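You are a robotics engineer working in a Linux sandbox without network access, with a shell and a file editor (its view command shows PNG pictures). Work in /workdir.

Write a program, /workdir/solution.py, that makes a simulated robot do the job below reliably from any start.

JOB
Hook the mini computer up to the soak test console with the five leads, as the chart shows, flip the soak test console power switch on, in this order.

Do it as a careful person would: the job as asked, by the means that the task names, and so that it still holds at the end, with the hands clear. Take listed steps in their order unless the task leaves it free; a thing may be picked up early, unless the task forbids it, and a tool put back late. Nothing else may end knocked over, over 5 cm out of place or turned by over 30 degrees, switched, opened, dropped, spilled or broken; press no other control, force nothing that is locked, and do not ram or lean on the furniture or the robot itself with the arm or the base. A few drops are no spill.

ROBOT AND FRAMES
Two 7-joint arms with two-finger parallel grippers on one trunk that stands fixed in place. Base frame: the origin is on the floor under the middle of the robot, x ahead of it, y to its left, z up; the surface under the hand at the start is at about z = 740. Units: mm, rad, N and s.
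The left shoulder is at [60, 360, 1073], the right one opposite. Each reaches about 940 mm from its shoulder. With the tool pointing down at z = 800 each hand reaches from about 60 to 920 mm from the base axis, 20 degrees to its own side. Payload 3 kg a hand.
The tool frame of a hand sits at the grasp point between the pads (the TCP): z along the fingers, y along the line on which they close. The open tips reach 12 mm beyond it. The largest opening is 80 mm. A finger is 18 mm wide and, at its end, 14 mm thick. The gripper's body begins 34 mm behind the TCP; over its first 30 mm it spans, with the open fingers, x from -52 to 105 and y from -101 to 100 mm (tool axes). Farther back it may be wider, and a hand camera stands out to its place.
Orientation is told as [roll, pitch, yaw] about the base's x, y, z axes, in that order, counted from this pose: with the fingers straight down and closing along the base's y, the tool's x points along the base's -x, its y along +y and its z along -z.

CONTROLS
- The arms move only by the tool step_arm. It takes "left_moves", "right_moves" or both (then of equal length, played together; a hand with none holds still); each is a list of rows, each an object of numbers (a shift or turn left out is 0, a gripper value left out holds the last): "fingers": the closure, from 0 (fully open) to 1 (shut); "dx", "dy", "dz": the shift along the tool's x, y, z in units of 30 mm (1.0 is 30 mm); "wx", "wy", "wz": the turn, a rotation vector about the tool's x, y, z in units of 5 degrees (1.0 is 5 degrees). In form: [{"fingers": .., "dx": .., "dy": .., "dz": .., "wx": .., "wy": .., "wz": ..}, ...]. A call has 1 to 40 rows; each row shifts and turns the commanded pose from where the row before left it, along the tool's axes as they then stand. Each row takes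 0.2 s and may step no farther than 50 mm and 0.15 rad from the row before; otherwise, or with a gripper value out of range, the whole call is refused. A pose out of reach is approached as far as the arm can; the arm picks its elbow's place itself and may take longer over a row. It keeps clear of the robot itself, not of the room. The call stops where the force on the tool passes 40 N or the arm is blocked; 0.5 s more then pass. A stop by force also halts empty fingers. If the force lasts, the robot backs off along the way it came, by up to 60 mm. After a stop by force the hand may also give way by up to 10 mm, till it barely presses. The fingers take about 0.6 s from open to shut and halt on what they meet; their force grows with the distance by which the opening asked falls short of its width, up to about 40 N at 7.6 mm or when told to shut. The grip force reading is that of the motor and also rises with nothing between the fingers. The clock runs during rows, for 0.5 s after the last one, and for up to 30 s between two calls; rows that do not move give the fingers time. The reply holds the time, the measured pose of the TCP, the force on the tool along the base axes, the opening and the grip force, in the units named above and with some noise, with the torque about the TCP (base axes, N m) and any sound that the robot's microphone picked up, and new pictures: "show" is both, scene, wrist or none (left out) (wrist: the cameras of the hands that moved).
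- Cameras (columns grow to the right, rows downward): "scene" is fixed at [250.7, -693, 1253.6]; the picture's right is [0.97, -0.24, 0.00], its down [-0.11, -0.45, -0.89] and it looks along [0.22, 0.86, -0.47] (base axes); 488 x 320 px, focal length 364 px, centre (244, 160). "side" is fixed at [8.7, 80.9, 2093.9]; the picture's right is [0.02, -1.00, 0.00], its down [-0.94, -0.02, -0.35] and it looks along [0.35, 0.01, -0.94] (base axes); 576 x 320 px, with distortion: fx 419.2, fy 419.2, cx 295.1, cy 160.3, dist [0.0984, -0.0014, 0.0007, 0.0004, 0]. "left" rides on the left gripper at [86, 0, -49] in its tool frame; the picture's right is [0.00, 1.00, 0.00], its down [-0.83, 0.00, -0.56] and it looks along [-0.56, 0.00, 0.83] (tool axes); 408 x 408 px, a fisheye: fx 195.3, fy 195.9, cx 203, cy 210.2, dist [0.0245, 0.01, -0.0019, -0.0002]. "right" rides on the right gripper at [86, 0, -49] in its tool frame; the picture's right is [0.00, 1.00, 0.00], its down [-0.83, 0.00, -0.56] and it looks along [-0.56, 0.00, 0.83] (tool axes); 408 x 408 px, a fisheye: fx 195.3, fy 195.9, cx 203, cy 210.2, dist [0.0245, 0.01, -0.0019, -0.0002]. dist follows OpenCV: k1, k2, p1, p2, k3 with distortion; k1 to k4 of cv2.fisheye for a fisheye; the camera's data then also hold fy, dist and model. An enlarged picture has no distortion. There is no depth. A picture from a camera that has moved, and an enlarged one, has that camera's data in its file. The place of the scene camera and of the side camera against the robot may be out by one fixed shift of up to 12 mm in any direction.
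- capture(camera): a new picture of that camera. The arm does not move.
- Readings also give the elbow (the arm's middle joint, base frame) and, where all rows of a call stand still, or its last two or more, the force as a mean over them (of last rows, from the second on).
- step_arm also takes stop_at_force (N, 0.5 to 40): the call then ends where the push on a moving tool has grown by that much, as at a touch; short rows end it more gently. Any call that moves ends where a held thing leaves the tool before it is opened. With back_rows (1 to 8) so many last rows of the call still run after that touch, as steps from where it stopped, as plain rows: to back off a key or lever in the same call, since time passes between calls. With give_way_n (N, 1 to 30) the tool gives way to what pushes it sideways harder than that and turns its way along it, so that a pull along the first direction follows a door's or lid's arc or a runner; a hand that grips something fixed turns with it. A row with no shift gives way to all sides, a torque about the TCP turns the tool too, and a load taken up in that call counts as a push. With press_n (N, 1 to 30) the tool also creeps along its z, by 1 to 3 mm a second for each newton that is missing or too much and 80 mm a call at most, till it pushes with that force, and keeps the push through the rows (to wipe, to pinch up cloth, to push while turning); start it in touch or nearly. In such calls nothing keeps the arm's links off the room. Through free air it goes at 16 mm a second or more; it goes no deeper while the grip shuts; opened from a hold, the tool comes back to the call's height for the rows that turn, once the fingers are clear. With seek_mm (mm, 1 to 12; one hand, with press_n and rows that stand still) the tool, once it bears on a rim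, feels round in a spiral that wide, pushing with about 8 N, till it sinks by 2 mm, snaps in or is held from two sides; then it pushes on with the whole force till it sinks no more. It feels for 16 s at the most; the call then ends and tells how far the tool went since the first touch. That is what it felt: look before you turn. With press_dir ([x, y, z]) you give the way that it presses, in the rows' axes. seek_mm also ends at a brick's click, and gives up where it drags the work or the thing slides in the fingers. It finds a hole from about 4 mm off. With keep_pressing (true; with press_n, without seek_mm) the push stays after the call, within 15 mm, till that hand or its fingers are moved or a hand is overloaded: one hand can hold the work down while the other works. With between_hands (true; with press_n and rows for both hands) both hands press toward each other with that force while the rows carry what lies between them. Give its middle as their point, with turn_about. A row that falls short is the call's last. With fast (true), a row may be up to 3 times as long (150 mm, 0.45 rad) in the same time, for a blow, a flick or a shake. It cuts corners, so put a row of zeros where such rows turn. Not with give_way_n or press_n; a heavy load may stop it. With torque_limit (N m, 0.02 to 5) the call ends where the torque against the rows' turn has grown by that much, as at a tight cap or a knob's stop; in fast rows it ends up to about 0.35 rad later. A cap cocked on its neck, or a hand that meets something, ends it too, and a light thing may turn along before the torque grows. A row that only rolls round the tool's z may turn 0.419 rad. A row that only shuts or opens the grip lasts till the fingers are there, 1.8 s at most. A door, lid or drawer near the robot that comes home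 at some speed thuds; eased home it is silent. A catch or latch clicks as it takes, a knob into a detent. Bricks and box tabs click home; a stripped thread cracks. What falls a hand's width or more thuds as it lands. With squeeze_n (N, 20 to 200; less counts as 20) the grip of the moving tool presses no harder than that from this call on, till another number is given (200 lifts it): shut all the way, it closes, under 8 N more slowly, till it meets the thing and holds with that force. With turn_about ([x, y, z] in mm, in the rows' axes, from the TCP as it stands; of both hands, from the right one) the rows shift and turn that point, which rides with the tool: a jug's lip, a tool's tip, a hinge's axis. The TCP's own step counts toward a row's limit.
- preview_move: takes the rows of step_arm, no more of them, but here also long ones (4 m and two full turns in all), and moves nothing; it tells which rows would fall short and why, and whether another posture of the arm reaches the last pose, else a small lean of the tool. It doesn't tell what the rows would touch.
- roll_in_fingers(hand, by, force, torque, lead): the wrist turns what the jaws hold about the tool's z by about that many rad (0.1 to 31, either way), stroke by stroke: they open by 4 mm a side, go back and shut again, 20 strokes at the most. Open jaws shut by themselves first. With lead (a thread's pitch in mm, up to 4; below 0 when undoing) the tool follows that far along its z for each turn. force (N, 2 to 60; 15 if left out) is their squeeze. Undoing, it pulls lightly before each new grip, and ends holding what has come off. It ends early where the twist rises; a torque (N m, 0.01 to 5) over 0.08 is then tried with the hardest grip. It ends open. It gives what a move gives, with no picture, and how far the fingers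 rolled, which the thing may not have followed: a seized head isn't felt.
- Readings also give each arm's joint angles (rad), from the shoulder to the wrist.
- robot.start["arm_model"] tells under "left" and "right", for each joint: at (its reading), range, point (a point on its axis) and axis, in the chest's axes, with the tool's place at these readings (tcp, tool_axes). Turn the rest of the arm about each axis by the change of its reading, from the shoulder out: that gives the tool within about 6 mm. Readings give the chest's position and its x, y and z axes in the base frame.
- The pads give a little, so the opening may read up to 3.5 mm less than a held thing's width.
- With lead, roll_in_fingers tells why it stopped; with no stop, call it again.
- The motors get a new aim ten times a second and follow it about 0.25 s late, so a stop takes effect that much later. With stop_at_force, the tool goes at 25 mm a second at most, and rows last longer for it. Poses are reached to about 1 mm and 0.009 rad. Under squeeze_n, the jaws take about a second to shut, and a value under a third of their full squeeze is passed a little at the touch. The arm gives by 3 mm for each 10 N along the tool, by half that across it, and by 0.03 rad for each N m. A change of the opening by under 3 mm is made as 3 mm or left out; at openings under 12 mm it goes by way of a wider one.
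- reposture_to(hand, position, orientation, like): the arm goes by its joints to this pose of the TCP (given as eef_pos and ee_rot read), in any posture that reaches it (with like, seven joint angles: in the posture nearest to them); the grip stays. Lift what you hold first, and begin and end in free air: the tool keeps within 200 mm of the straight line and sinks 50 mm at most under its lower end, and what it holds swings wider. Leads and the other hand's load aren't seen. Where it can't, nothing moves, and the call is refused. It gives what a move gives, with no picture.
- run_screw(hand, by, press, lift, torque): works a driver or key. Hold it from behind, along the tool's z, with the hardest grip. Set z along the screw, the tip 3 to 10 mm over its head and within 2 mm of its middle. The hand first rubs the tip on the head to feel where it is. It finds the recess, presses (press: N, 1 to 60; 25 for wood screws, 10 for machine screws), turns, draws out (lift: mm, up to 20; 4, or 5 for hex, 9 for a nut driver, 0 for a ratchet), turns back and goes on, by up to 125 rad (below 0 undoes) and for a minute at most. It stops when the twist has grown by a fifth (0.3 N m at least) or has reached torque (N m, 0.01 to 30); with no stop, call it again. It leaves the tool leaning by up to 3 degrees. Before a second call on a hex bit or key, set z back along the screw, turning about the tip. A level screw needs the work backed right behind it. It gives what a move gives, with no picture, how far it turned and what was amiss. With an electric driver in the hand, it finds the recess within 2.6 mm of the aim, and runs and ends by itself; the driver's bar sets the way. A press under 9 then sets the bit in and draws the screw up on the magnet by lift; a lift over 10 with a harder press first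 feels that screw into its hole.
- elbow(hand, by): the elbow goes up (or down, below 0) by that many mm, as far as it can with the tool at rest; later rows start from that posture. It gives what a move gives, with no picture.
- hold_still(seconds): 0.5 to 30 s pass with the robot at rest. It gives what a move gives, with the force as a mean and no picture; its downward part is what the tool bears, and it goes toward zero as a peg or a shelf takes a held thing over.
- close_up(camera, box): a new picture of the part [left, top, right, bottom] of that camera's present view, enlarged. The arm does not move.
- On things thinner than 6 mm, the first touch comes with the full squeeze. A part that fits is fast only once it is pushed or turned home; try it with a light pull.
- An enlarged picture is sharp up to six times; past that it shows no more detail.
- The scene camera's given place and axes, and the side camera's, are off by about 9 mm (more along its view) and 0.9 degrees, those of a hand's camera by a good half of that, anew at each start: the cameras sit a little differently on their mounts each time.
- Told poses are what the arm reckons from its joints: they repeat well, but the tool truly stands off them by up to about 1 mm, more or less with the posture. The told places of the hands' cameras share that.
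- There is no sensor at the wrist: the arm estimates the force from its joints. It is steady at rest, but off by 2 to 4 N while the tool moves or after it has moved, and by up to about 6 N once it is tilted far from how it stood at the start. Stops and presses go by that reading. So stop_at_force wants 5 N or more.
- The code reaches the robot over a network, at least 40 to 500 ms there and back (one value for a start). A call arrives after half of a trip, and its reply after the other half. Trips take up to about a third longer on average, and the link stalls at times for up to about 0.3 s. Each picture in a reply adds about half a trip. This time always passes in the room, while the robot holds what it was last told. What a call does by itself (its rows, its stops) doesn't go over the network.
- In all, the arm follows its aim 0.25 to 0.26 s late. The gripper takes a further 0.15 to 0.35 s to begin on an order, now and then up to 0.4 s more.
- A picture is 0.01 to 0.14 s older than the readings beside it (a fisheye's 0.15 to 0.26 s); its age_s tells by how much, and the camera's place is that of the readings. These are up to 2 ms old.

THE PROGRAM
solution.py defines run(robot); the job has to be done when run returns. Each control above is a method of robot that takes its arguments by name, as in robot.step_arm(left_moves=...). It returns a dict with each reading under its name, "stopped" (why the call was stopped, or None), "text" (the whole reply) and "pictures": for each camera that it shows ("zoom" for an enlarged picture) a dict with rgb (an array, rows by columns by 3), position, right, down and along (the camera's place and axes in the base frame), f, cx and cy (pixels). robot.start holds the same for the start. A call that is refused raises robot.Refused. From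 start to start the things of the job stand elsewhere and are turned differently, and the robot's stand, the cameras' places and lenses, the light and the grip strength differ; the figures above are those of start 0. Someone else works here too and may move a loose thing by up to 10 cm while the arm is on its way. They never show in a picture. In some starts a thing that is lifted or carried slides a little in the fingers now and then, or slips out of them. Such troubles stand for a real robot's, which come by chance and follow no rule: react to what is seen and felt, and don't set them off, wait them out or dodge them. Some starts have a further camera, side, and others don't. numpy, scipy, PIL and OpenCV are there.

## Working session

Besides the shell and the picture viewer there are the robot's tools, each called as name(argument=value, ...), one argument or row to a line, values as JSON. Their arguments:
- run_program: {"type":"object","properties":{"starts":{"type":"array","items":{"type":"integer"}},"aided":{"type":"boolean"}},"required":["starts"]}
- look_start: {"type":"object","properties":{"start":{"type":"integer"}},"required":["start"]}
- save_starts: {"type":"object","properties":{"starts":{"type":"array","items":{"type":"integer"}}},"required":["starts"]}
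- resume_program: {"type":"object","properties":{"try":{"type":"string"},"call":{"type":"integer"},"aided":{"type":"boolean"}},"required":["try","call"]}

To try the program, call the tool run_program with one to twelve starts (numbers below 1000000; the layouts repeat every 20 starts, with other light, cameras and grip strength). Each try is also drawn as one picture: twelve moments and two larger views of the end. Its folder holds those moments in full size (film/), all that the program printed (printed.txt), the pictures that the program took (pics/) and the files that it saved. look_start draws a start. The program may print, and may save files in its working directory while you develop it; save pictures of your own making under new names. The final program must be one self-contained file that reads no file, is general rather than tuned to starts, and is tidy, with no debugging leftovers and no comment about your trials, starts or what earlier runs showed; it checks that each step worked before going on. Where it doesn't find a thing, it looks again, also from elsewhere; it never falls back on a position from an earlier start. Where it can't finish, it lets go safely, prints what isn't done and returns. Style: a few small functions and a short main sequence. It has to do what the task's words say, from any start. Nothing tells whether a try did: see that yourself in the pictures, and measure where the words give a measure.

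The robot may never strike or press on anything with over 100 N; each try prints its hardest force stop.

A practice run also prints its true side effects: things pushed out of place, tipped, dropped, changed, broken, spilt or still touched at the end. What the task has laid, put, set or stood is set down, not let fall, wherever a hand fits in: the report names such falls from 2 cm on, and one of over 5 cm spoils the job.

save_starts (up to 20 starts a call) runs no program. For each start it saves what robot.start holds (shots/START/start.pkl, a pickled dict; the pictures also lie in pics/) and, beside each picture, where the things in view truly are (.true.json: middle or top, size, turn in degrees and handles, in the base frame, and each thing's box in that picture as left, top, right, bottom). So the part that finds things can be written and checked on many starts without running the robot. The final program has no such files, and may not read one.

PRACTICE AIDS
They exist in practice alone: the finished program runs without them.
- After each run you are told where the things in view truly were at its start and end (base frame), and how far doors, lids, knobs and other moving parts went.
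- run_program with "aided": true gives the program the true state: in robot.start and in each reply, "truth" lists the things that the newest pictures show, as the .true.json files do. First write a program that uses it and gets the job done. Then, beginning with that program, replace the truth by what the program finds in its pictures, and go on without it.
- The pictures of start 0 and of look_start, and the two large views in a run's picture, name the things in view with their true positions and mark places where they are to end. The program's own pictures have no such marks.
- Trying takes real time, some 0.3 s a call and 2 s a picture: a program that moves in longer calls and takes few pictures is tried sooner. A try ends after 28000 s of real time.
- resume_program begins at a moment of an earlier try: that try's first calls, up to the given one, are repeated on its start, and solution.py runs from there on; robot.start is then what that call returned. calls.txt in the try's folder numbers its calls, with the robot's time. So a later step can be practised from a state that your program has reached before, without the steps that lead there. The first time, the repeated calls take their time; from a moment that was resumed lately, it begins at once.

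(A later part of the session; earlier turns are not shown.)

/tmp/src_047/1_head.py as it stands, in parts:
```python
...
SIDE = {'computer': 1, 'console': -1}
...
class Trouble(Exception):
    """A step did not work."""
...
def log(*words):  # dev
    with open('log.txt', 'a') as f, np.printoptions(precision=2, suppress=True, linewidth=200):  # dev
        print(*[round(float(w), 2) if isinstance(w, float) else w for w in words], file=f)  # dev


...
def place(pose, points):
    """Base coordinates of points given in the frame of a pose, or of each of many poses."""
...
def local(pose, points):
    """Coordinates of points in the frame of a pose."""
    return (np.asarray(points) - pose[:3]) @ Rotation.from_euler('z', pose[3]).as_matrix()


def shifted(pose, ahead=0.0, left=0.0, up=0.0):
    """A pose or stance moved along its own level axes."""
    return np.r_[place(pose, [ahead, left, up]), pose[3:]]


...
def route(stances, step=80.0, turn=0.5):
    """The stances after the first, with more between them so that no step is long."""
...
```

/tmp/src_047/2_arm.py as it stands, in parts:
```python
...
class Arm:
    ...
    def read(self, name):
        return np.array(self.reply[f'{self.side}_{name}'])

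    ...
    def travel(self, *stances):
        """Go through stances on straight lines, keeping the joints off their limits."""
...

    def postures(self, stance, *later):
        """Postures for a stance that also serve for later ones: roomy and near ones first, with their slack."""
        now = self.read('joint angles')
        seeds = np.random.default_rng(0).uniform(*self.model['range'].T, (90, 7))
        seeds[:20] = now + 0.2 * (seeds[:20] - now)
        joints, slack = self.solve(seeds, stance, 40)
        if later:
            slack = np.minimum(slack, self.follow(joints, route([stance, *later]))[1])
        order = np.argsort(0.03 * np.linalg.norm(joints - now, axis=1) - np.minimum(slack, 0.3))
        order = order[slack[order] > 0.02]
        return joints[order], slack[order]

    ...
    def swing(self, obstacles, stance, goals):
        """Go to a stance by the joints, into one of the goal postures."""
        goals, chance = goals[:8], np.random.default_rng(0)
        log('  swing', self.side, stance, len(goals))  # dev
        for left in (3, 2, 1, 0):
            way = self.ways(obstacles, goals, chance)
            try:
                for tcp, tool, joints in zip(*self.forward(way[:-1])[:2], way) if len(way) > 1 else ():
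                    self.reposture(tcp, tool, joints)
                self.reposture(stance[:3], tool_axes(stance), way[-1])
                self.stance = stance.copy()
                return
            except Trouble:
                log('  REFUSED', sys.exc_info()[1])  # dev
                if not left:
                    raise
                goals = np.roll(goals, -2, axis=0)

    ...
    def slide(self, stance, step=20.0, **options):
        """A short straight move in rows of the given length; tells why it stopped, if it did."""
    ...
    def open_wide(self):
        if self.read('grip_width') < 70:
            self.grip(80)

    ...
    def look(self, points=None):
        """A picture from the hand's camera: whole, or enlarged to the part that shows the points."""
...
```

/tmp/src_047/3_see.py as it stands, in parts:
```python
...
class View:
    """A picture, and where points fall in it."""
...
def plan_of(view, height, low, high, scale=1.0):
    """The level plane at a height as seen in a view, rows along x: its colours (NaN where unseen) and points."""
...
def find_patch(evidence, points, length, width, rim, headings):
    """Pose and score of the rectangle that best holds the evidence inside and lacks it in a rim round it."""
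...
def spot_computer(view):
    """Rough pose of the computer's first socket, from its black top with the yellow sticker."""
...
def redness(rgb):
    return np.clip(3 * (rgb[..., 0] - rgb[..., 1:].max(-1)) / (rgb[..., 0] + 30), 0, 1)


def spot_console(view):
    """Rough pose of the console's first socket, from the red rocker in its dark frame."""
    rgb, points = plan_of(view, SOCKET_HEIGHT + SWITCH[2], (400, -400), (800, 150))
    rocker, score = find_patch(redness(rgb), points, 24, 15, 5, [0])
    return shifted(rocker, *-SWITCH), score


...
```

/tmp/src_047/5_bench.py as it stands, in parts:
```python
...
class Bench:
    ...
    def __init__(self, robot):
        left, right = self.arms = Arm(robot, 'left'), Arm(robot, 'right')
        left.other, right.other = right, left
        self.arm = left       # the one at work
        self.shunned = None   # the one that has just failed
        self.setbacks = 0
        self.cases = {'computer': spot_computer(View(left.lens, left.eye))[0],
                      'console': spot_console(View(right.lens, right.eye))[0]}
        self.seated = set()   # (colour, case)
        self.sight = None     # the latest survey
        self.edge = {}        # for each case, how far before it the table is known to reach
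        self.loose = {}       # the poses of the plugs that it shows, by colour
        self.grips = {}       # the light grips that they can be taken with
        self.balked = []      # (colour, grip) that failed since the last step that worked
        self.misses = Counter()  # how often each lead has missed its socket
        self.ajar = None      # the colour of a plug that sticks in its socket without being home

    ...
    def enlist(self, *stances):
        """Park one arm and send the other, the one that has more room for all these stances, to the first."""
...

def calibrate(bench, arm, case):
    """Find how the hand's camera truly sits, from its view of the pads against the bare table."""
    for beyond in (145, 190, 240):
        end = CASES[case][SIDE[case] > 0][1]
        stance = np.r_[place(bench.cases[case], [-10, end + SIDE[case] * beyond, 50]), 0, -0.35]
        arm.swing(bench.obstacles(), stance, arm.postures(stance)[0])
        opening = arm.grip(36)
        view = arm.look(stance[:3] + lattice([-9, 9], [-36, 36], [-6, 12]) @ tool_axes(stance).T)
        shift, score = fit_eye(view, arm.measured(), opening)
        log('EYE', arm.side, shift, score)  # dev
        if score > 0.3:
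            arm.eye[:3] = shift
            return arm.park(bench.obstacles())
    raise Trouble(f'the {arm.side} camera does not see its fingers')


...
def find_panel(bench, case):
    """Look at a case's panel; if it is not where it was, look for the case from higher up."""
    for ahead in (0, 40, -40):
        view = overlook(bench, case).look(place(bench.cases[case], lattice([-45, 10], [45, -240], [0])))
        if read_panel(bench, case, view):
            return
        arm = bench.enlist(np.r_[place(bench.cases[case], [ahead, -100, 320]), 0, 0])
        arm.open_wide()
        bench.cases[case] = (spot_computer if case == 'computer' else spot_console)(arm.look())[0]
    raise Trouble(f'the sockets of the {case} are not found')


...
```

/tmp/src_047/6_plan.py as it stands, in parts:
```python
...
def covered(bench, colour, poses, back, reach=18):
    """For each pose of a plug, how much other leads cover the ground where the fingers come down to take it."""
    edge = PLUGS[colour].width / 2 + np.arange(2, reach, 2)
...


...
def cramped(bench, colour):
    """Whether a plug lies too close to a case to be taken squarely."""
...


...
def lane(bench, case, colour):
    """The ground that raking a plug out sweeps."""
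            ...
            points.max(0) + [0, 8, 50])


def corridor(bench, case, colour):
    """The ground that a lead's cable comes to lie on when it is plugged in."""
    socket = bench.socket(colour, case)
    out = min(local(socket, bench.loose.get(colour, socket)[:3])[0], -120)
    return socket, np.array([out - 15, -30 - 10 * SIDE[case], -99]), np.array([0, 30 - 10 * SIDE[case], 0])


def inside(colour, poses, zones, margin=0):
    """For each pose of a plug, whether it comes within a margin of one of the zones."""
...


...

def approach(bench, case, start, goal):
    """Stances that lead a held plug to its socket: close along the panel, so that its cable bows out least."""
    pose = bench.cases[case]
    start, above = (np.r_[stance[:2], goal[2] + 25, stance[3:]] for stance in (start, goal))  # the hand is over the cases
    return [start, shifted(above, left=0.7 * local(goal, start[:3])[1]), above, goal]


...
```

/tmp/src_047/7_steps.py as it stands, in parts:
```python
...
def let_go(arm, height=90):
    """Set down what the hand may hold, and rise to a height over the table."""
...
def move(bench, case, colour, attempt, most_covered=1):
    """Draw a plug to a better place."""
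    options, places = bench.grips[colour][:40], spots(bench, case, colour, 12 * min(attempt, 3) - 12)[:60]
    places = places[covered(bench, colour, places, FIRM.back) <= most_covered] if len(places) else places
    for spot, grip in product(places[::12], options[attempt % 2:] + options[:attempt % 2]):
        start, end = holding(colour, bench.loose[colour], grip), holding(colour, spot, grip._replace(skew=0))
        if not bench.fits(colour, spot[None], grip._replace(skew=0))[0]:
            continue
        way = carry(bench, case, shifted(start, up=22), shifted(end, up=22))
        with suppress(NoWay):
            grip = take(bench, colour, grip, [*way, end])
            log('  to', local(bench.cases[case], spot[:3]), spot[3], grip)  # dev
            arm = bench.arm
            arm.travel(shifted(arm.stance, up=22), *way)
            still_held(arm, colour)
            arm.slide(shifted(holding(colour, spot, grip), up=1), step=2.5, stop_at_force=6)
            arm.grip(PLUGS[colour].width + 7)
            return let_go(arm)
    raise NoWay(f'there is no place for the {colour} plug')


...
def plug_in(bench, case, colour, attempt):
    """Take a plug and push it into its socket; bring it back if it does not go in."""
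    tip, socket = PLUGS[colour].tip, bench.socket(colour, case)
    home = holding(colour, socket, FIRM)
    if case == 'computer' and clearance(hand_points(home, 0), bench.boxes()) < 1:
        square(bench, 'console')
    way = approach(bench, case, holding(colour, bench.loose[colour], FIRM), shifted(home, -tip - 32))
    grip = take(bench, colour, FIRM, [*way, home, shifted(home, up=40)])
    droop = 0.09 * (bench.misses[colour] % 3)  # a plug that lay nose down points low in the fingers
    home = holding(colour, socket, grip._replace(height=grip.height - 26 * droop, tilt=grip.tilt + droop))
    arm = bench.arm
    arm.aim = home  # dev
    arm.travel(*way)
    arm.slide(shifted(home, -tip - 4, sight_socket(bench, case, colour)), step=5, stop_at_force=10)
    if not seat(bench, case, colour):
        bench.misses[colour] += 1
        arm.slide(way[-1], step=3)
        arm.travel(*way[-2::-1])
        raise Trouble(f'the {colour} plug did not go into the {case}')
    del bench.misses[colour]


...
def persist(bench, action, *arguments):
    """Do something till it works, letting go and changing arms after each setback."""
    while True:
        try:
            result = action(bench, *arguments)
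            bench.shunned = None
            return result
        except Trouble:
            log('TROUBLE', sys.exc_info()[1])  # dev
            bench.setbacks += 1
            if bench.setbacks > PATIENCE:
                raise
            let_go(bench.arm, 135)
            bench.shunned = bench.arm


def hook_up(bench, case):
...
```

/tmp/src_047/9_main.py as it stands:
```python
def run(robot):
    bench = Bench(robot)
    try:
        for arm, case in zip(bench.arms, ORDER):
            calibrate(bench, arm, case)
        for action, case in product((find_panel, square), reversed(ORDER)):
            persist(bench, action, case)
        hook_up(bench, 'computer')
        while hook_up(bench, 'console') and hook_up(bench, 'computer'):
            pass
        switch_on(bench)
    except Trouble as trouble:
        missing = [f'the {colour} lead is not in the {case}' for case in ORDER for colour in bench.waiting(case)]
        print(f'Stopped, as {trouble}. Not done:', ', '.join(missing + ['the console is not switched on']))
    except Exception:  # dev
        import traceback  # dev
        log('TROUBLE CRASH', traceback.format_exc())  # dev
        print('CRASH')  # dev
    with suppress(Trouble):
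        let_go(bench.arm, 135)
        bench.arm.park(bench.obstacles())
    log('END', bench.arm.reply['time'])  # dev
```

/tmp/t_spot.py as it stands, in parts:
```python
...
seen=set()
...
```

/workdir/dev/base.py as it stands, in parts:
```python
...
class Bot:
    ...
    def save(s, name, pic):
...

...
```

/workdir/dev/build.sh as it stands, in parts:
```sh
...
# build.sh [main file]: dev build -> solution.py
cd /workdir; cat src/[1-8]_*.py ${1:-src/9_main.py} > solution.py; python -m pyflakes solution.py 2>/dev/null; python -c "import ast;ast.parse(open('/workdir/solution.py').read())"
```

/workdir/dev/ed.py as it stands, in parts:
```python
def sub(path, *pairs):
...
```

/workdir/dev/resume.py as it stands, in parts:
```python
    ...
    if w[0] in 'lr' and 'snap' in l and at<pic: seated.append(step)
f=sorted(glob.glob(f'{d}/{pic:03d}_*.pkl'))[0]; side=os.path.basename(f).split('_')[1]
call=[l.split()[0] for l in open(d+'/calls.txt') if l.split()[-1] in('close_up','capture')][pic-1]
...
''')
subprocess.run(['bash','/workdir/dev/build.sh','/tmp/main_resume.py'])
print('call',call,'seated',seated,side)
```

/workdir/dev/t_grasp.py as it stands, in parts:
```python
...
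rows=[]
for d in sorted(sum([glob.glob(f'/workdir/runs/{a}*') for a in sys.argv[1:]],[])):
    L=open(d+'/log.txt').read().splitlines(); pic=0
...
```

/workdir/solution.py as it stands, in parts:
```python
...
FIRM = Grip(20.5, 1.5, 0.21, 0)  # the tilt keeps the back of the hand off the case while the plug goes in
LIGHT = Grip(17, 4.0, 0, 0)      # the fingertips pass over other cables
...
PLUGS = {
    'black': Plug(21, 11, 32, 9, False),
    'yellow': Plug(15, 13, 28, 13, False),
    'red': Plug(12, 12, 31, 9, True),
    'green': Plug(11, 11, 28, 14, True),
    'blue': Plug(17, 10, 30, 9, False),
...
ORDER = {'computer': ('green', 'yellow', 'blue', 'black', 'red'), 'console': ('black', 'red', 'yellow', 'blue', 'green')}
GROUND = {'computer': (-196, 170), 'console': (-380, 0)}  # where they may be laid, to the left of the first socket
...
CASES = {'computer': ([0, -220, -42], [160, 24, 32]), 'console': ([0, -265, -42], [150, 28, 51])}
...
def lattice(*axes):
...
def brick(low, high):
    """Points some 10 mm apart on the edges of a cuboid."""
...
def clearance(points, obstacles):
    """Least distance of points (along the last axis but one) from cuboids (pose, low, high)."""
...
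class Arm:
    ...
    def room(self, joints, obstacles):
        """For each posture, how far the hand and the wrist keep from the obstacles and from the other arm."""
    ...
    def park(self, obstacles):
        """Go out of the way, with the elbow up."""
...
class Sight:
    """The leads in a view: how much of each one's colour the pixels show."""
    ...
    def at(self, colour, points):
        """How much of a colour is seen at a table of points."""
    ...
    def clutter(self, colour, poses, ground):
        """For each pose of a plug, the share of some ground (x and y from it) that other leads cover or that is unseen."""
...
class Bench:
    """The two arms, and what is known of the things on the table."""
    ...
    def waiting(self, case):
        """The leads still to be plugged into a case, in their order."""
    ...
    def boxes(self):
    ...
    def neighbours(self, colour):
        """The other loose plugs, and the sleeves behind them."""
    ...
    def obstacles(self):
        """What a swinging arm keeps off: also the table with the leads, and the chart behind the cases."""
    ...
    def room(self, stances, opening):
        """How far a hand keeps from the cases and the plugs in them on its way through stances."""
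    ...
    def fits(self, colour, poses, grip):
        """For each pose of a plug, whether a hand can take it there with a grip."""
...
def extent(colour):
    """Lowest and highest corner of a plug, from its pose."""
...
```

```bash
cd /workdir; cat > /tmp/e.py <<'E'
import sys; sys.path.insert(0,'/workdir/dev')
from ed import sub
sub('2_arm.py', '''    def postures(self, stance, *later):''', '''    def lead(self, *stances):
        """Take a held plug through stances in short steps; go back the same way if a cable catches."""
        passed = [self.stance]
        for stance in route([self.stance, *stances], 35, 0.3):
            self.travel(stance)
            if np.linalg.norm(self.read('contact_force')) > 10:
                self.travel(*passed[::-1])
                raise Trouble('a cable caught on the way')
            passed.append(stance)

    def postures(self, stance, *later):''',
'''                if not left:
                    raise''', '''                if not left or self.reply.get('stopped'):
                    raise''')
sub('3_see.py', '''    rocker, score = find_patch(redness(rgb), points, 24, 15, 5, [0])
''', '''    dark = np.clip(2 - 4 * rgb.max(2) / np.nanpercentile(rgb, 70), 0, 1)
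    rocker, score = find_patch(redness(rgb) - dark, points, 24, 15, 4, [0])
''')
sub('5_bench.py', '''        self.cases = {'computer': spot_computer(View(left.lens, left.eye))[0],
                      'console': spot_console(View(right.lens, right.eye))[0]}
''', '''        self.cases = {}       # the poses of their first sockets
''',
'''def calibrate(bench, arm, case):
    """Find how the hand's camera truly sits, from its view of the pads against the bare table."""
''', '''def find_case(bench, arm, case):
    """Find a case roughly from where a hand stands high above it, or else from other places at that height."""
    start = arm.stance
    arm.open_wide()
    for aside in (0, 50, -50):
        arm.slide(shifted(start, -abs(aside), aside))
        pose, score = (spot_computer if case == 'computer' else spot_console)(arm.look())
        log('SPOT', case, pose, score)  # dev
        if score > 0.25:
            bench.cases[case] = pose
            return
    raise Trouble(f'the {case} is not seen')


def calibrate(bench, arm, case):
    """Find how the hand's camera truly sits, from its view of the pads against the bare table."""
    bench.arm = arm
''',
'''        arm = bench.enlist(np.r_[place(bench.cases[case], [ahead, -100, 320]), 0, 0])
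        arm.open_wide()
        bench.cases[case] = (spot_computer if case == 'computer' else spot_console)(arm.look())[0]
''', '''        find_case(bench, bench.enlist(np.r_[place(bench.cases[case], [ahead, -100, 320]), 0, 0]), case)
''')
sub('6_plan.py', '''def corridor(bench, case, colour):
    """The ground that a lead's cable comes to lie on when it is plugged in."""
    socket = bench.socket(colour, case)
    out = min(local(socket, bench.loose.get(colour, socket)[:3])[0], -120)
    return socket, np.array([out - 15, -30 - 10 * SIDE[case], -99]), np.array([0, 30 - 10 * SIDE[case], 0])
''', '''def corridor(bench, case, colour, reach=40):
    """The ground that a lead's cable comes to lie on when it is plugged in, so far toward the other case."""
    socket = bench.socket(colour, case)
    out = min(local(socket, bench.loose.get(colour, socket)[:3])[0], -120)
    right, left = sorted(SIDE[case] * np.array([-reach, 20]))
    return socket, np.array([out - 15, right, -99]), np.array([0, left, 0])
''')
E
python /tmp/e.py; grep -n "def spots" -A36 src/6_plan.py | head -5; cat dev/t_show.py
```

```text
56:def spots(bench, case, colour, least):
57-    """Poses so far off at least to draw a plug to, the best first: out of the way, bare, with no slack in its cable."""
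58-    pose, plug, now = bench.cases[case], PLUGS[colour], bench.loose[colour]
59-    cable = bench.sight.cable(colour, now)
60-    anchor = cable[-1] - [0, SIDE[case] * 8 * (25 - len(cable)), 0]
from t_plug import *
import re
# t_show.py rundir cols scale n n n ...  (n+ = evidence)
d=sorted(glob.glob(f'runs/{sys.argv[1]}*'))[0]; ims=[];lab=[]
def cases_at(d,n):
    poses={}
    for l in open(d+'/log.txt'):
        w=l.split()
        if w[:1]==['pic'] and int(w[1])>n: break
        if w[:1]==['PANEL']:
            v=[float(x) for x in re.findall(r'-?\d+\.?\d*(?:e-?\d+)?',l.replace('float64',''))]
            if v[7]>0.25: poses[w[1]]=np.array(v[:4])
    return poses
if __name__=='__main__':
  for n in sys.argv[4:]:
    k=int(n.strip('+')); f=glob.glob(f"{d}/{k:03d}_*.pkl")[0]; p=L(f); v=View(p,p['eye'])
    ims.append(paint(Sight(v,[(q,*np.array(CASES[c])) for c,q in cases_at(d,k).items()])) if '+' in n else v.rgb[...,::-1].astype(np.uint8)); lab.append(f.split('/')[-1][:-4])
  mont(ims,int(sys.argv[2]),'v/a.png',float(sys.argv[3]),lab)
```

```bash
cd /workdir; python - <<'E'
import re
p='/workdir/src/6_plan.py'; s=open(p).read()
a=s.index('def spots('); b=s.index('def approach(')
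s=s[:a]+'''def way_cost(bench, case, colour, poses, anchor):
    """What speaks against drawing a plug to each pose: the distance, slack in its cable, and leads on the way."""
    now, points = bench.loose[colour], poses[:, :3]
    distance = np.linalg.norm(points - now[:3], axis=1)
    slack = np.maximum(np.linalg.norm(now[:3] - anchor) - np.linalg.norm(points - anchor, axis=1), 0)
    outward = max(np.cos(now[3] - bench.cases[case][3]), 0)  # slack that way pushes cables off the table
    swept = np.concatenate([np.linspace(anchor, now[:3] + share * (points - now[:3]), 14, axis=1)[:, 3:-3]
                            for share in (0.3, 0.6, 1)], axis=1)
    path = np.linspace(place(now, [-12, 0, 0]), place(poses, [-12, 0, 0]), 80, axis=1)
    hanging = sum(bench.sight.at(other, path) for other, where in bench.seated if where == case)
    near = np.outer(distance, np.linspace(0, 1, 80)) < 45  # such a cable may lie on this lead and catch the fingers
    return (distance + (3 + 12 * outward ** 2) * slack + 200 * (clearance(swept, bench.neighbours(colour)) < 5)
            + (hanging * (150 + 1000 * near)).max(1))


def ground_cost(bench, case, colour, poses):
    """What speaks against a plug lying at each pose: other leads there, ground needed later, and its lead's length."""
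    earlier = bench.waiting(case)[:bench.waiting(case).index(colour)]
    zones = [corridor(bench, case, other) for other in earlier]
    zones += [lane(bench, case, other) for other in bench.loose if other != colour and cramped(bench, other)]
    under = bench.sight.clutter(colour, poses, brick(*extent(colour))[:, :2])
    cost = (2000 * (covered(bench, colour, poses, FIRM.back) + under) + 3 * np.maximum(300 - poses[:, 0], 0)
            + 1300 * inside(colour, poses, zones) + 300 * inside(colour, poses, zones, 8)
            + 250 * inside(colour, poses, [corridor(bench, case, other, 300) for other in earlier])
            + 400 * inside(colour, poses, bench.neighbours(colour), 22))
    if case == 'console':
        other_end = place(bench.socket(colour, 'computer'), [-42, 0, 0])
        cost += 100 * np.maximum(np.linalg.norm(place(poses, [-45, 0, 0]) - other_end, axis=1) - 380, 0)
    return cost


def spots(bench, case, colour, least):
    """Poses, so far off at least, that a plug can be drawn to and taken from again: the best first."""
    now, cable = bench.loose[colour], bench.sight.cable(colour, bench.loose[colour])
    anchor = cable[-1] - [0, SIDE[case] * 8 * (25 - len(cable)), 0]  # the cable swings about it
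    points = lattice(np.arange(-min(bench.edge[case], 210), -50, 5), np.arange(*GROUND[case], 8), [0])
    points = place(np.r_[bench.cases[case][:2], now[2], bench.cases[case][3]], points)
    points = points[np.linalg.norm(points - now[:3], axis=1) > least]
    poses = np.c_[points, np.arctan2(*(points - anchor)[:, 1::-1].T)]
    cost = way_cost(bench, case, colour, poses, anchor) + ground_cost(bench, case, colour, poses)
    order, grip = np.argsort(cost)[:700], FIRM if colour == bench.waiting(case)[0] else LIGHT
    for shift in (0, 6):
        order = order[bench.fits(colour, poses[order] + [shift, 0, 0, 0], grip)]
    for turn in (-0.2, 0.2):  # its cable may turn it when it is let go
        cost[order] += 60 * ~bench.fits(colour, poses[order] + [3, 0, 0, turn], grip)
    order = order[np.argsort(cost[order])]
    log('  spot costs', cost[order][:60:12])  # dev
    return poses[order]


def carry(bench, case, start, goal):
    """Stances that lead a held plug from one stance to another, far enough out to turn the hand."""
    pose = bench.cases[case]
    outward = -np.r_[np.cos(pose[3]), np.sin(pose[3]), 0, 0, 0]
    for out in range(55, 200, 15):
        way = [start, *[stance + outward * max(out + local(pose, stance[:3])[0], 0) for stance in (start, goal)], goal]
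        if bench.room(way, 20) > min(bench.room([start], 20), bench.room([goal], 20), 9) - 1:
            break
    return [b for a, b in zip(way, way[1:]) if np.linalg.norm(b - a) > 0.01]


'''+s[b:]
open(p,'w').write(s)
E
cat > /tmp/e.py <<'E'
import sys; sys.path.insert(0,'/workdir/dev')
from ed import sub
sub('7_steps.py', "arm.travel(shifted(arm.stance, up=22), *way)", "arm.lead(shifted(arm.stance, up=22), *way)",
"    arm.travel(*way)\n", "    arm.lead(*way)\n",
"arm.travel(*way[-2::-1])", "arm.lead(*way[-2::-1])",
"12 * min(attempt, 3) - 12", "12 * min(attempt - 1, 2)")
sub('9_main.py', '''        for arm, case in zip(bench.arms, ORDER):
            calibrate(bench, arm, case)
''', '''        for action, (arm, case) in product((find_case, calibrate), zip(bench.arms, ORDER)):
            action(bench, arm, case)
''', '''        let_go(bench.arm, 135)
        bench.arm.park(bench.obstacles())
''', '''        let_go(bench.arm, 135)
        if len(bench.cases) == len(CASES):
            bench.arm.park(bench.obstacles())
''')
E
python /tmp/e.py; bash dev/build.sh; python /tmp/t_spot.py; cp solution.py /tmp/new_sol.py; (cd /tmp/src_047; cat [1-9]_*.py > /tmp/old_sol.py)
cat > dev/t_spots.py <<'E'
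# compare old and new spots on all move/stage steps of some runs
import sys,glob,re,pickle,numpy as np,importlib.util
def load(n):
    sp=importlib.util.spec_from_file_location(n,f'/tmp/{n}.py'); m=importlib.util.module_from_spec(sp); sp.loader.exec_module(m); m.log=lambda *a:None; return m
O,N=load('old_sol'),load('new_sol')
nums=lambda s:[float(x) for x in re.findall(r'-?\d+\.?\d*(?:e-?\d+)?',s.replace('float64',''))]
def steps(d):
    cases={};seated=set();step=None;pic=None;edge={};loose={};first=True
    for l in open(d+'/log.txt'):
        w=l.split()
        if not w: continue
        if w[0]=='PANEL' and nums(l)[7]>0.35: cases[w[1]]=np.array(nums(l)[:4]); cur=w[1]; loose={}; pic=None
        if w[0]=='pic' and w[2]=='survey' and pic is None: pic=int(w[1])
        if w[0]=='seen':
            v=np.array(nums(l.split('None')[0])[:12]).reshape(-1,4); v=v[v[:,3]>0.7*v[0,3]]
            if cur=='computer': v=v[np.argsort(-v[:,1])]
            if v[0,3]>0.25: loose[w[1]]=np.r_[O.place(cases[cur],[v[0,0],v[0,1],0])[:2],740+O.PLUGS[w[1]].height/2,v[0,2]]
        if w[0]=='STEP':
            step=(w[2],w[3]); edge.setdefault(w[3],max([150]+[-O.local(cases[w[3]],q[:3])[0] for q in loose.values()]))
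            if w[1] in('move','stage'): yield w[1],w[2],w[3],int(w[4]),pic,dict(cases),set(seated),dict(loose),dict(edge)
        if w[0] in 'lr' and 'snap' in l: seated.add(step)
def one(d):
    out=[]
    for kind,c,case,att,pic,cases,seated,loose,edge in steps(d):
        p=pickle.load(open(glob.glob(f'{d}/{pic:03d}_*.pkl')[0],'rb')); res=[]
        for M in O,N:
            b=M.Bench.__new__(M.Bench); b.cases,b.seated,b.loose,b.edge,b.balked=cases,seated,loose,edge,[]
            b.sight=M.Sight(M.View(p,p['eye']),b.boxes())
            s=M.spots(b,case,c,12*min(att-1,2))
            res.append(np.r_[M.local(cases[case],s[0,:3])[:2],s[0,3]] if len(s) else np.zeros(3))
        now=np.r_[O.local(cases[case],loose[c][:3])[:2],loose[c][3]]
        out.append((np.linalg.norm(res[0][:2]-res[1][:2]),f'{d[5:]} pic {pic} {kind} {c} {case} now {now.round(1)} old {res[0].round(1)} new {res[1].round(1)}'))
    return out
if __name__=='__main__':
    from multiprocessing import Pool
    np.set_printoptions(suppress=True)
    ds=[d for a in sys.argv[1:] for d in sorted(glob.glob(f'runs/{a}*')) if glob.glob(d+'/log.txt')]
    r=[x for o in Pool(6).map(one,ds) for x in o]
    print(len(r),'steps;',sum(x[0]>15 for x in r),'differ')
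    for x in r:
        if x[0]>15: print(x[1])
E
nproc; time python dev/t_spots.py 046 047
```

```text
[[149.   255.82 644.47  -0.06   0.07 735.   277.     0.     0.02]
 [117.   492.76 335.6   -0.07   0.61 492.    38.     0.     0.78]
 [147.   476.38 421.04   0.01   0.65 472.   149.     0.     0.69]
 [127.   476.07 391.1   -0.03   0.65 477.   148.     0.     0.69]
 [102.   490.55 292.68   0.03   0.66 488.   283.     0.     0.48]
 [ 47.   471.91 378.56   0.     0.66 464.   148.     0.     0.62]]
[[149.   255.82 644.47  -0.06   0.07 735.   277.     0.     0.02]
 [154.   569.19 430.1    0.1    0.93 580.   129.     0.     0.41]
 [  4.   640.27 426.21  -0.03   0.85 611.   142.     0.     0.41]
 [143.   557.03 486.51   0.07   0.91 573.   203.     0.     0.43]
 [  3.   574.05 489.78   0.06   0.93 576.   194.     0.     0.43]
 [  9.   567.4  367.58   0.07   0.86 563.   353.     0.     0.44]]
[  0.   469.48 256.42  -0.09   0.61 464.    16.     0.     0.41]
[156.   650.76 494.28   0.15   0.96 627.   353.     0.     0.78]
2multiprocessing.pool.RemoteTraceback: 
"""
Traceback (most recent call last):
  File "/workdir/dev/t_spots.py", line 25, in one
    p=pickle.load(open(glob.glob(f'{d}/{pic:03d}_*.pkl')[0],'rb')); res=[]
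                                       ^^^^^^^^^
TypeError: unsupported format string passed to NoneType.__format__
"""

The above exception was the direct cause of the following exception:

Traceback (most recent call last):
  File "/workdir/dev/t_spots.py", line 38, in <module>
    r=[x for o in Pool(6).map(one,ds) for x in o]
                  ~~~~~~~~~~~^^^^^^^^
TypeError: unsupported format string passed to NoneType.__format__

real	6m29.101s
user	12m18.522s
sys	0m21.638s
```

```bash
cd /workdir; cat > /tmp/e.py <<'E'
import sys; sys.path.insert(0,'/workdir/dev')
from ed import sub
sub('3_see.py', '''    dark = np.clip(2 - 4 * rgb.max(2) / np.nanpercentile(rgb, 70), 0, 1)
    rocker, score = find_patch(redness(rgb) - dark, points, 24, 15, 4, [0])
''', '''    red = np.nan_to_num(redness(rgb))
    frame = np.clip(2 - 4 * rgb.max(2) / np.nanpercentile(rgb, 70), 0, 1) * cv2.dilate(red, np.ones((15, 15)))
    rocker, score = find_patch(red - frame, points, 24, 15, 4, [0])
''')
E
python /tmp/e.py; bash dev/build.sh; python /tmp/t_spot.py; cat > /tmp/t2.py <<'E'
import glob,pickle,sys,numpy as np
sys.path.insert(0,'/workdir'); import solution as S
np.set_printoptions(precision=2,suppress=True)
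for f in sorted(glob.glob('/workdir/runs/047_start141/1[0-2]*_panel.pkl'))[:16]:
    p=pickle.load(open(f,'rb'))
    if p.get('model')=='fisheye': print(f[-20:],p['stance'],S.spot_console(S.View(p,p['eye'])),S.spot_computer(S.View(p,p['eye'])),[t['pivot'] for t in p['truth'] if 'switch' in t['name']])
E
python /tmp/t2.py
```

```text
[[149.   255.82 644.47  -0.06   0.07 735.   277.     0.     0.02]
 [117.   492.76 335.6   -0.07   0.61 492.    38.     0.     0.78]
 [147.   476.38 421.04   0.01   0.65 472.   149.     0.     0.69]
 [127.   476.07 391.1   -0.03   0.65 477.   148.     0.     0.69]
 [102.   490.55 292.68   0.03   0.66 494.    28.     0.     0.46]
 [ 47.   471.91 378.56   0.     0.66 464.   148.     0.     0.62]]
[[149.   255.82 644.47  -0.06   0.07 735.   277.     0.     0.02]
 [  6.   591.9  286.15   0.01   0.71 559.    25.     0.     0.36]
 [156.   496.54 323.43   0.01   0.72 484.    41.     0.     0.37]
 [139.   596.46 345.73  -0.09   0.7  439.    69.     0.     0.38]
 [133.   479.05 264.57   0.08   0.87 480.   -25.     0.     0.4 ]
 [154.   569.19 430.1    0.1    0.93 580.   129.     0.     0.41]]
[  0.   469.48 256.42  -0.09   0.61 439.   -36.     0.     0.36]
[156.   650.76 494.28   0.15   0.96 627.   203.     0.     0.78]
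1/102_left_panel.pkl [ 547.49  -19.89 1102.      0.      0.  ] (array([443., 208., 782.,   0.]), np.float32(0.62992924)) (array([475.26, 287.81, 782.  ,   0.38]), np.float32(0.8911517)) [[558.0, -154.0, 836.0]]
1/104_left_panel.pkl [ 483.  108. 1102.    0.    0.] (array([432., 230., 782.,   0.]), np.float32(0.60818595)) (array([474.9 , 288.1 , 782.  ,   0.39]), np.float32(0.8918735)) [[558.0, -154.0, 836.0]]
1/106_left_panel.pkl [ 392.  130. 1102.    0.    0.] (array([417., 233., 782.,   0.]), np.float32(0.6005239)) (array([473.02, 288.32, 782.  ,   0.39]), np.float32(0.8741373)) [[558.0, -154.0, 836.0]]
/108_right_panel.pkl [ 417.  133. 1102.    0.    0.] (array([422., 233., 782.,   0.]), np.float32(0.61154836)) (array([471.94, 287.14, 782.  ,   0.39]), np.float32(0.8863875)) [[558.0, -154.0, 836.0]]
/110_right_panel.pkl [ 462.  133. 1102.    0.    0.] (array([430., 232., 782.,   0.]), np.float32(0.6333556)) (array([472.42, 286.25, 782.  ,   0.4 ]), np.float32(0.8833357)) [[558.0, -154.0, 836.0]]
/112_right_panel.pkl [ 389.  132. 1102.    0.    0.] (array([417., 233., 782.,   0.]), np.float32(0.6023982)) (array([471.3 , 287.54, 782.  ,   0.39]), np.float32(0.86990136)) [[558.0, -154.0, 836.0]]
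1/114_left_panel.pkl [ 417.  133. 1102.    0.    0.] (array([422., 234., 782.,   0.]), np.float32(0.63426894)) (array([473.94, 288.1 , 782.  ,   0.39]), np.float32(0.8694038)) [[558.0, -154.0, 836.0]]
1/116_left_panel.pkl [ 461.  134. 1102.    0.    0.] (array([429., 234., 782.,   0.]), np.float32(0.6175318)) (array([474.02, 287.66, 782.  ,   0.39]), np.float32(0.8785005)) [[558.0, -154.0, 836.0]]
```

```bash
cd /workdir; cat > /tmp/t3.py <<'E'
import glob,pickle,sys,json,numpy as np,cv2
from PIL import Image
sys.path.insert(0,'/workdir'); import solution as S
ims=[]
def add(v):
    rgb,pts=S.plan_of(v,845,(400,-330),(720,60))
    ims.append(np.nan_to_num(rgb).astype(np.uint8))
for s in (139,6,156,102,133):
    f=glob.glob(f'/workdir/runs/*_start{s}/pics/000_right.png')[0]
    p=json.load(open(f[:-3]+'json')); p['rgb']=np.array(Image.open(f).convert('RGB')); p['position']=np.array(p['position']); add(S.View(p,np.zeros(6)))
p=pickle.load(open('/workdir/runs/047_start141/102_left_panel.pkl','rb')); add(S.View(p,p['eye']))
Image.fromarray(np.vstack([np.hstack(ims[:3]),np.hstack(ims[3:])])).save('/workdir/v/a.png')
E
python /tmp/t3.py
```

```text
(no output)
```

View /workdir/v/a.png

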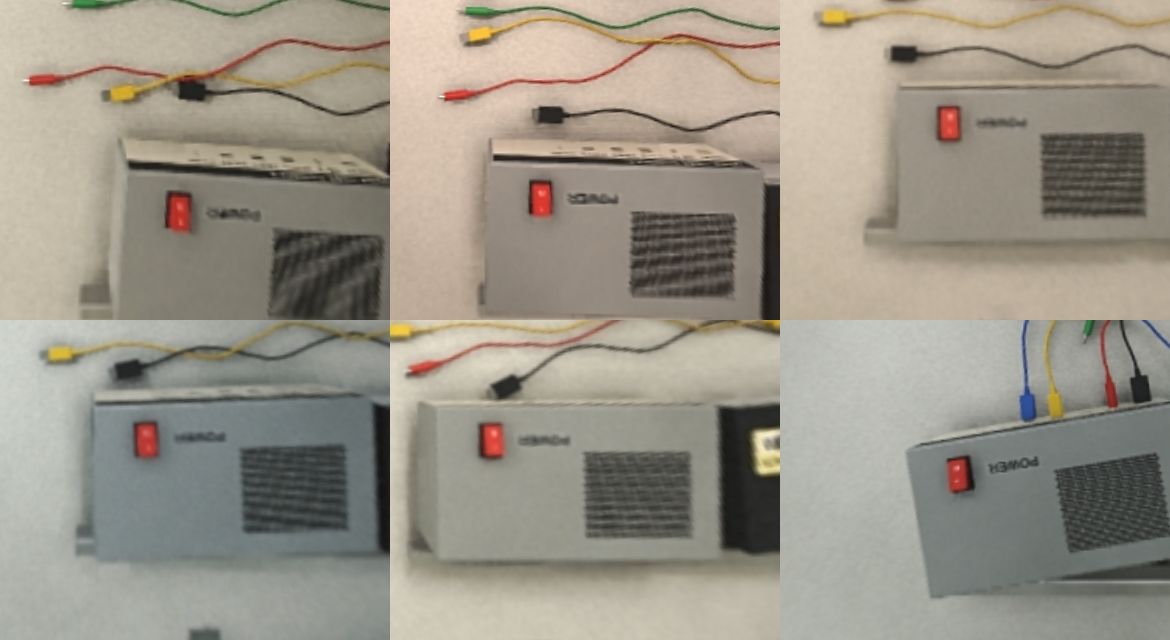

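```bash
cd /workdir; cat > /tmp/e.py <<'E'
import sys; sys.path.insert(0,'/workdir/dev')
from ed import sub
sub('3_see.py', '''    red = np.nan_to_num(redness(rgb))
    frame = np.clip(2 - 4 * rgb.max(2) / np.nanpercentile(rgb, 70), 0, 1) * cv2.dilate(red, np.ones((15, 15)))
    rocker, score = find_patch(red - frame, points, 24, 15, 4, [0])
''', '''    rocker, score = find_patch(redness(rgb), points, 34, 22, 6, [0])
''', "from the red rocker in its dark frame.", "from its red rocker, which is wider than any plug.")
E
python /tmp/e.py; bash dev/build.sh; python /tmp/t_spot.py; python /tmp/t2.py | cut -c1-130; cp solution.py /tmp/new_sol.py
sed -i "s/cur=w\[1\]; loose={}; pic=None/cur=w[1]; fresh=True/; s/and pic is None: pic=int(w\[1\])/and fresh: pic=int(w[1]); loose={}; fresh=False/; s/Pool(6)/Pool(2)/" dev/t_spots.py; (OMP_NUM_THREADS=1 OPENBLAS_NUM_THREADS=1 python dev/t_spots.py 047 > /tmp/spots.txt 2>&1 &)
```

```text
[[149.   255.82 644.47  -0.06   0.07 696.   -33.     0.     0.02]
 [117.   492.76 335.6   -0.07   0.61 488.    34.     0.     0.81]
 [147.   476.38 421.04   0.01   0.65 468.   147.     0.     0.89]
 [127.   476.07 391.1   -0.03   0.65 473.   145.     0.     0.86]
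 [102.   490.55 292.68   0.03   0.66 487.    23.     0.     0.8 ]
 [ 47.   471.91 378.56   0.     0.66 468.   150.     0.     0.87]]
[[149.   255.82 644.47  -0.06   0.07 696.   -33.     0.     0.02]
 [139.   596.46 345.73  -0.09   0.7  576.    55.     0.     0.53]
 [  6.   591.9  286.15   0.01   0.71 565.    27.     0.     0.6 ]
 [156.   496.54 323.43   0.01   0.72 490.    46.     0.     0.66]
 [  9.   567.4  367.58   0.07   0.86 561.    86.     0.     0.68]
 [133.   479.05 264.57   0.08   0.87 487.   -22.     0.     0.69]]
[  0.   469.48 256.42  -0.09   0.61 468.   -33.     0.     0.53]
[156.   650.76 494.28   0.15   0.96 632.   201.     0.     0.91]
1/102_left_panel.pkl [ 547.49  -19.89 1102.      0.      0.  ] (array([521.,  55., 782.,   0.]), np.float32(0.82191974)) (array([4
1/104_left_panel.pkl [ 483.  108. 1102.    0.    0.] (array([520.,  58., 782.,   0.]), np.float32(0.6794375)) (array([474.9 , 288.
1/106_left_panel.pkl [ 392.  130. 1102.    0.    0.] (array([516.,  59., 782.,   0.]), np.float32(0.5997763)) (array([473.02, 288.
/108_right_panel.pkl [ 417.  133. 1102.    0.    0.] (array([517.,  57., 782.,   0.]), np.float32(0.620274)) (array([471.94, 287.1
/110_right_panel.pkl [ 462.  133. 1102.    0.    0.] (array([519.,  57., 782.,   0.]), np.float32(0.6459165)) (array([472.42, 286.
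/112_right_panel.pkl [ 389.  132. 1102.    0.    0.] (array([516.,  58., 782.,   0.]), np.float32(0.5939311)) (array([471.3 , 287.
1/114_left_panel.pkl [ 417.  133. 1102.    0.    0.] (array([517.,  59., 782.,   0.]), np.float32(0.6039783)) (array([473.94, 288.
1/116_left_panel.pkl [ 461.  134. 1102.    0.    0.] (array([519.,  59., 782.,   0.]), np.float32(0.6438426)) (array([474.02, 287.
```

```bash
cd /workdir; grep -c "not where it was seen" runs/*/log.txt | grep -v ":0"; python - <<'E'
import glob, json, numpy as np, sys,re
sys.path.insert(0,'/workdir')
import solution as S
from PIL import Image
nums=lambda s:[float(x) for x in re.findall(r'-?\d+\.?\d*(?:e-?\d+)?',s.replace('float64',''))]
out=[]
for f in sorted(glob.glob('/workdir/runs/04[4-7]*/pics/000_right.png')):
    d=f[:-19]
    if not glob.glob(d+'/log.txt'): continue
    l=[l for l in open(d+'/log.txt') if l.startswith('PANEL console')]
    if not l or not glob.glob(d+'/001_left_pads.pkl'): continue
    t=np.array(nums(l[0])[:4])
    p=json.load(open(f[:-3]+'json')); p['rgb']=np.array(Image.open(f).convert('RGB')); p['position']=np.array(p['position'])
    pose,score=S.spot_console(S.View(p,np.zeros(6)))
    out.append(np.r_[(S.place(pose,[0,-87,0])-S.place(t,[0,-87,0]))[:2],t[3]])
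out=np.array(out); print(len(out),out.mean(0),out.min(0),out.max(0))
E
```

```text
runs/025_start4/log.txt:2
runs/028_start30/log.txt:10
runs/034_start101/log.txt:36
runs/034_start115/log.txt:10
runs/034_start117/log.txt:4
27 [-0.54910096 -1.31140109 -0.00407407] [-17.19181227 -12.80872735  -0.08      ] [11.23497228  6.69565004  0.07      ]
```

```bash
cd /workdir; python - <<'E'
import glob,pickle,numpy as np,os
for d in sorted(glob.glob('runs/0[34]*')):
    fs=sorted(glob.glob(d+'/[0-9]*.pkl'))
    prev=None
    for f in fs[:40]:
        tag=f.split('_')[-1][:-4] if 'hover' not in f else 'hover'
        if tag not in('hover','survey','pads','panel'): prev=None; continue
        if not (tag in('hover','pads') or int(os.path.basename(f)[:3])<=7 or tag=='survey'): prev=None; continue
        p=pickle.load(open(f,'rb'))
        if not p.get('truth'): continue
        cur={}
        for t in p['truth']:
            if 'plug' in t['name']: cur.setdefault(t['name'],[]).append(np.array(t['centre']))
        if prev and (tag=='hover' or int(os.path.basename(f)[:3])<=7):
            for k,v in cur.items():
                if k in prev and len(prev[k])==2:
                    for c in v:
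                        e=min(np.linalg.norm(c-q) for q in prev[k])
                        if e>8: print(f,k,round(e))
        prev=cur if tag!='hover' else None
E
cat /tmp/spots.txt
```

```text
runs/033_start39/003_right_panel.pkl red power plug 11
runs/033_start39/003_right_panel.pkl black video plug 50
runs/033_start39/005_right_panel.pkl blue usb plug 11
runs/033_start39/005_right_panel.pkl green sound plug 45
runs/033_start39/007_right_panel.pkl red power plug 46
runs/033_start39/007_right_panel.pkl yellow network plug 20
runs/047_start154/024_left_hover_green.pkl green sound plug 23
```

```bash
for i in $(seq 55); do [ -s /tmp/spots.txt ] && break; sleep 10; done; cat /tmp/spots.txt | sed 's/047_start//' | cut -c1-150
```

```text
multiprocessing.pool.RemoteTraceback: 
"""
Traceback (most recent call last):
  File "/workdir/dev/t_spots.py", line 24, in one
    for kind,c,case,att,pic,cases,seated,loose,edge in steps(d):
                                                       ~~~~~^^^
  File "/workdir/dev/t_spots.py", line 17, in steps
    if v[0,3]>0.25: loose[w[1]]=np.r_[O.place(cases[cur],[v[0,0],v[0,1],0])[:2],740+O.PLUGS[w[1]].height/2,v[0,2]]
       ~^^^^^
IndexError: index 0 is out of bounds for axis 0 with size 0
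"""

The above exception was the direct cause of the following exception:

Traceback (most recent call last):
  File "/workdir/dev/t_spots.py", line 38, in <module>
    r=[x for o in Pool(2).map(one,ds) for x in o]
                  ~~~~~~~~~~~^^^^^^^^
IndexError: index 0 is out of bounds for axis 0 with size 0
```

```bash
cd /workdir; sed -i "s/v=v\[v\[:,3\]>0.7\*v\[0,3\]\]/v=v[v[:,3]>=0.7*v[0,3]] if v[0,3]>0 else v/" dev/t_spots.py; time OMP_NUM_THREADS=1 OPENBLAS_NUM_THREADS=1 python dev/t_spots.py 047 2>&1 | sed 's/047_start//' | tr -s ' ' | cut -c1-150
```

```text
194 steps; 37 differ
140 pic 20 move green computer now [ -39.7 -193.3 -0.5] old [ -52.4 -140. 0.2] new [ -52.4 -116. 0.3]
140 pic 96 stage red console now [-192.2 -95.6 -1.7] old [-140. -100. -1.4] new [-200. -108. -1.6]
140 pic 119 stage blue console now [-234.2 -173.3 -1.6] old [-165. -172. -1.4] new [-155. -228. -1.4]
140 pic 126 stage green console now [-123.6 -259.9 -1.4] old [-145. -284. -1.6] new [-120. -300. -1.5]
141 pic 89 move green console now [-174.1 -106.3 -0.6] old [-175. -196. -1.4] new [-140. -196. -1.2]
141 pic 92 stage blue console now [-239.5 -99.8 -1.3] old [-200. -100. -1.3] new [-210. -196. -1.4]
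141 pic 99 stage green console now [-99.3 -57.7 -0.6] old [-160. -92. -1.3] new [-90. -44. -0.9]
143 pic 107 stage blue console now [-222.8 -198.9 -1.7] old [-170. -204. -1.6] new [-210. -84. -1.9]
144 pic 83 move black console now [ -54.6 -117.2 -0.7] old [-175. -84. -1.8] new [-155. -140. -1.6]
144 pic 122 move green console now [-185.5 -150.9 -1.3] old [-170. -196. -1.4] new [-175. -212. -1.4]
144 pic 125 stage blue console now [-212.9 -166.8 -1.4] old [-130. -196. -1.3] new [-210. -164. -1.6]
146 pic 41 stage red computer now [-154.6 -42.9 1.6] old [-195. -44. 1.8] new [-155. 28. 1.6]
146 pic 81 stage yellow console now [-167.2 -238.2 -1.6] old [-160. -268. -1.5] new [-160. -244. -1.5]
146 pic 107 stage green console now [-197.4 -255.8 -1.3] old [-165. -252. -1.4] new [-195. -300. -1.5]
147 pic 36 move green computer now [-11.8 22.5 0.2] old [-55. -52. 0.3] new [-110. 100. 1.2]
147 pic 39 stage green computer now [-46.1 -13.2 0.1] old [-60. -28. 0.6] new [-110. 52. 1.1]
147 pic 46 stage yellow computer now [-126.4 -96.6 1.6] old [-190. -76. 1.9] new [-185. -196. 2.2]
147 pic 84 move green console now [-178. -13.9 -2. ] old [-195. -4. -2.] new [-200. -196. -1.8]
147 pic 90 move green console now [-199.7 -2.5 -2.1] old [-200. -52. -1.9] new [-210. -220. -1.8]
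147 pic 107 move red console now [-53.8 -71.6 -0.6] old [-155. -108. -1.5] new [-185. -108. -1.6]
147 pic 133 stage blue console now [-235.4 -172.2 -1.6] old [-190. -172. -1.5] new [-195. -212. -1.5]
147 pic 146 move green console now [-80.4 -92.7 -1. ] old [-150. -108. -1.5] new [-165. -36. -1.6]
148 pic 68 stage red console now [-141.3 -117.2 -1.4] old [-185. -108. -1.7] new [-180. -76. -1.7]
148 pic 78 stage yellow console now [-152.7 -270.8 -1.6] old [-120. -252. -1.6] new [-165. -260. -1.8]
148 pic 94 stage blue console now [-227.9 -145.3 -1.4] old [-160. -148. -1.3] new [-195. -84. -1.4]
148 pic 101 stage green console now [-184.4 -202.6 -1.2] old [-150. -204. -1.3] new [-180. -244. -1.4]
151 pic 81 stage red console now [-150.3 -103.6 -1.6] old [-115. -100. -1.5] new [-145. -92. -1.6]
151 pic 108 stage green console now [-210.8 -246.2 -1.6] old [-175. -252. -1.5] new [-210. -252. -1.6]
153 pic 17 move green computer now [-47.4 -69.7 0.7] old [ -55. -148. 0.5] new [-160. -4. 1.4]
153 pic 84 stage red console now [-167.9 -41.5 -1.5] old [-120. -28. -1.3] new [-185. -84. -1.6]
153 pic 108 stage green console now [-215.7 -228.4 -1.2] old [-180. -228. -1.4] new [-200. -284. -1.5]
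154 pic 18 move green computer now [ -15. -101.9 -0.1] old [ -55. -124. 0.3] new [-165. 36. 1.4]
156 pic 20 move green computer now [-23.1 -90.7 0.2] old [ -55. -108. 0.5] new [-105. 28. 1.2]
156 pic 60 stage red computer now [-178.8 -15.7 1.6] old [-170. -12. 1.7] new [-200. -12. 1.8]
156 pic 84 stage red console now [-135.3 -72.8 -1.2] old [-124. -92. -1.2] new [-124. -108. -1.2]
156 pic 107 stage blue console now [-188.7 -226.6 -1.6] old [-124. -220. -1.3] new [-189. -180. -1.6]
156 pic 110 move blue console now [-122.5 -220. -1.2] old [-114. -196. -1.3] new [-159. -156. -1.5]
real	3m19.853s
user	6m12.778s
sys	0m9.665s
```

```bash
cd /workdir; cat > /tmp/t4.py <<'E'
import sys,glob; sys.path.insert(0,'/workdir/dev'); sys.argv=['','x']
import pickle,numpy as np,cv2
sys.path.insert(0,'/workdir'); import solution as S
from t_spots import steps
ims=[[],[]]
for run,pic in (('143',107),('148',94),('153',84)):
    d=f'/workdir/runs/047_start{run}'
    st=[s for s in steps(d) if s[4]==pic][0]; kind,c,case,att,pic,cases,seated,loose,edge=st
    p=pickle.load(open(glob.glob(f'{d}/{pic:03d}_*.pkl')[0],'rb'))
    v=S.View(p,p['eye']); sg=S.Sight(v,[(q,*np.array(S.CASES[k])) for k,q in cases.items()])
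    ims[0].append(v.rgb[...,::-1].astype(np.uint8)); h=sum(sg.shows[o] for o,w in seated if w==case)
    ims[1].append(np.clip(h*255,0,255).astype(np.uint8)[...,None].repeat(3,2))
cv2.imwrite('/workdir/v/a.png',np.vstack([np.hstack(i) for i in ims]))
E
python /tmp/t4.py
```

```text
(no output)
```

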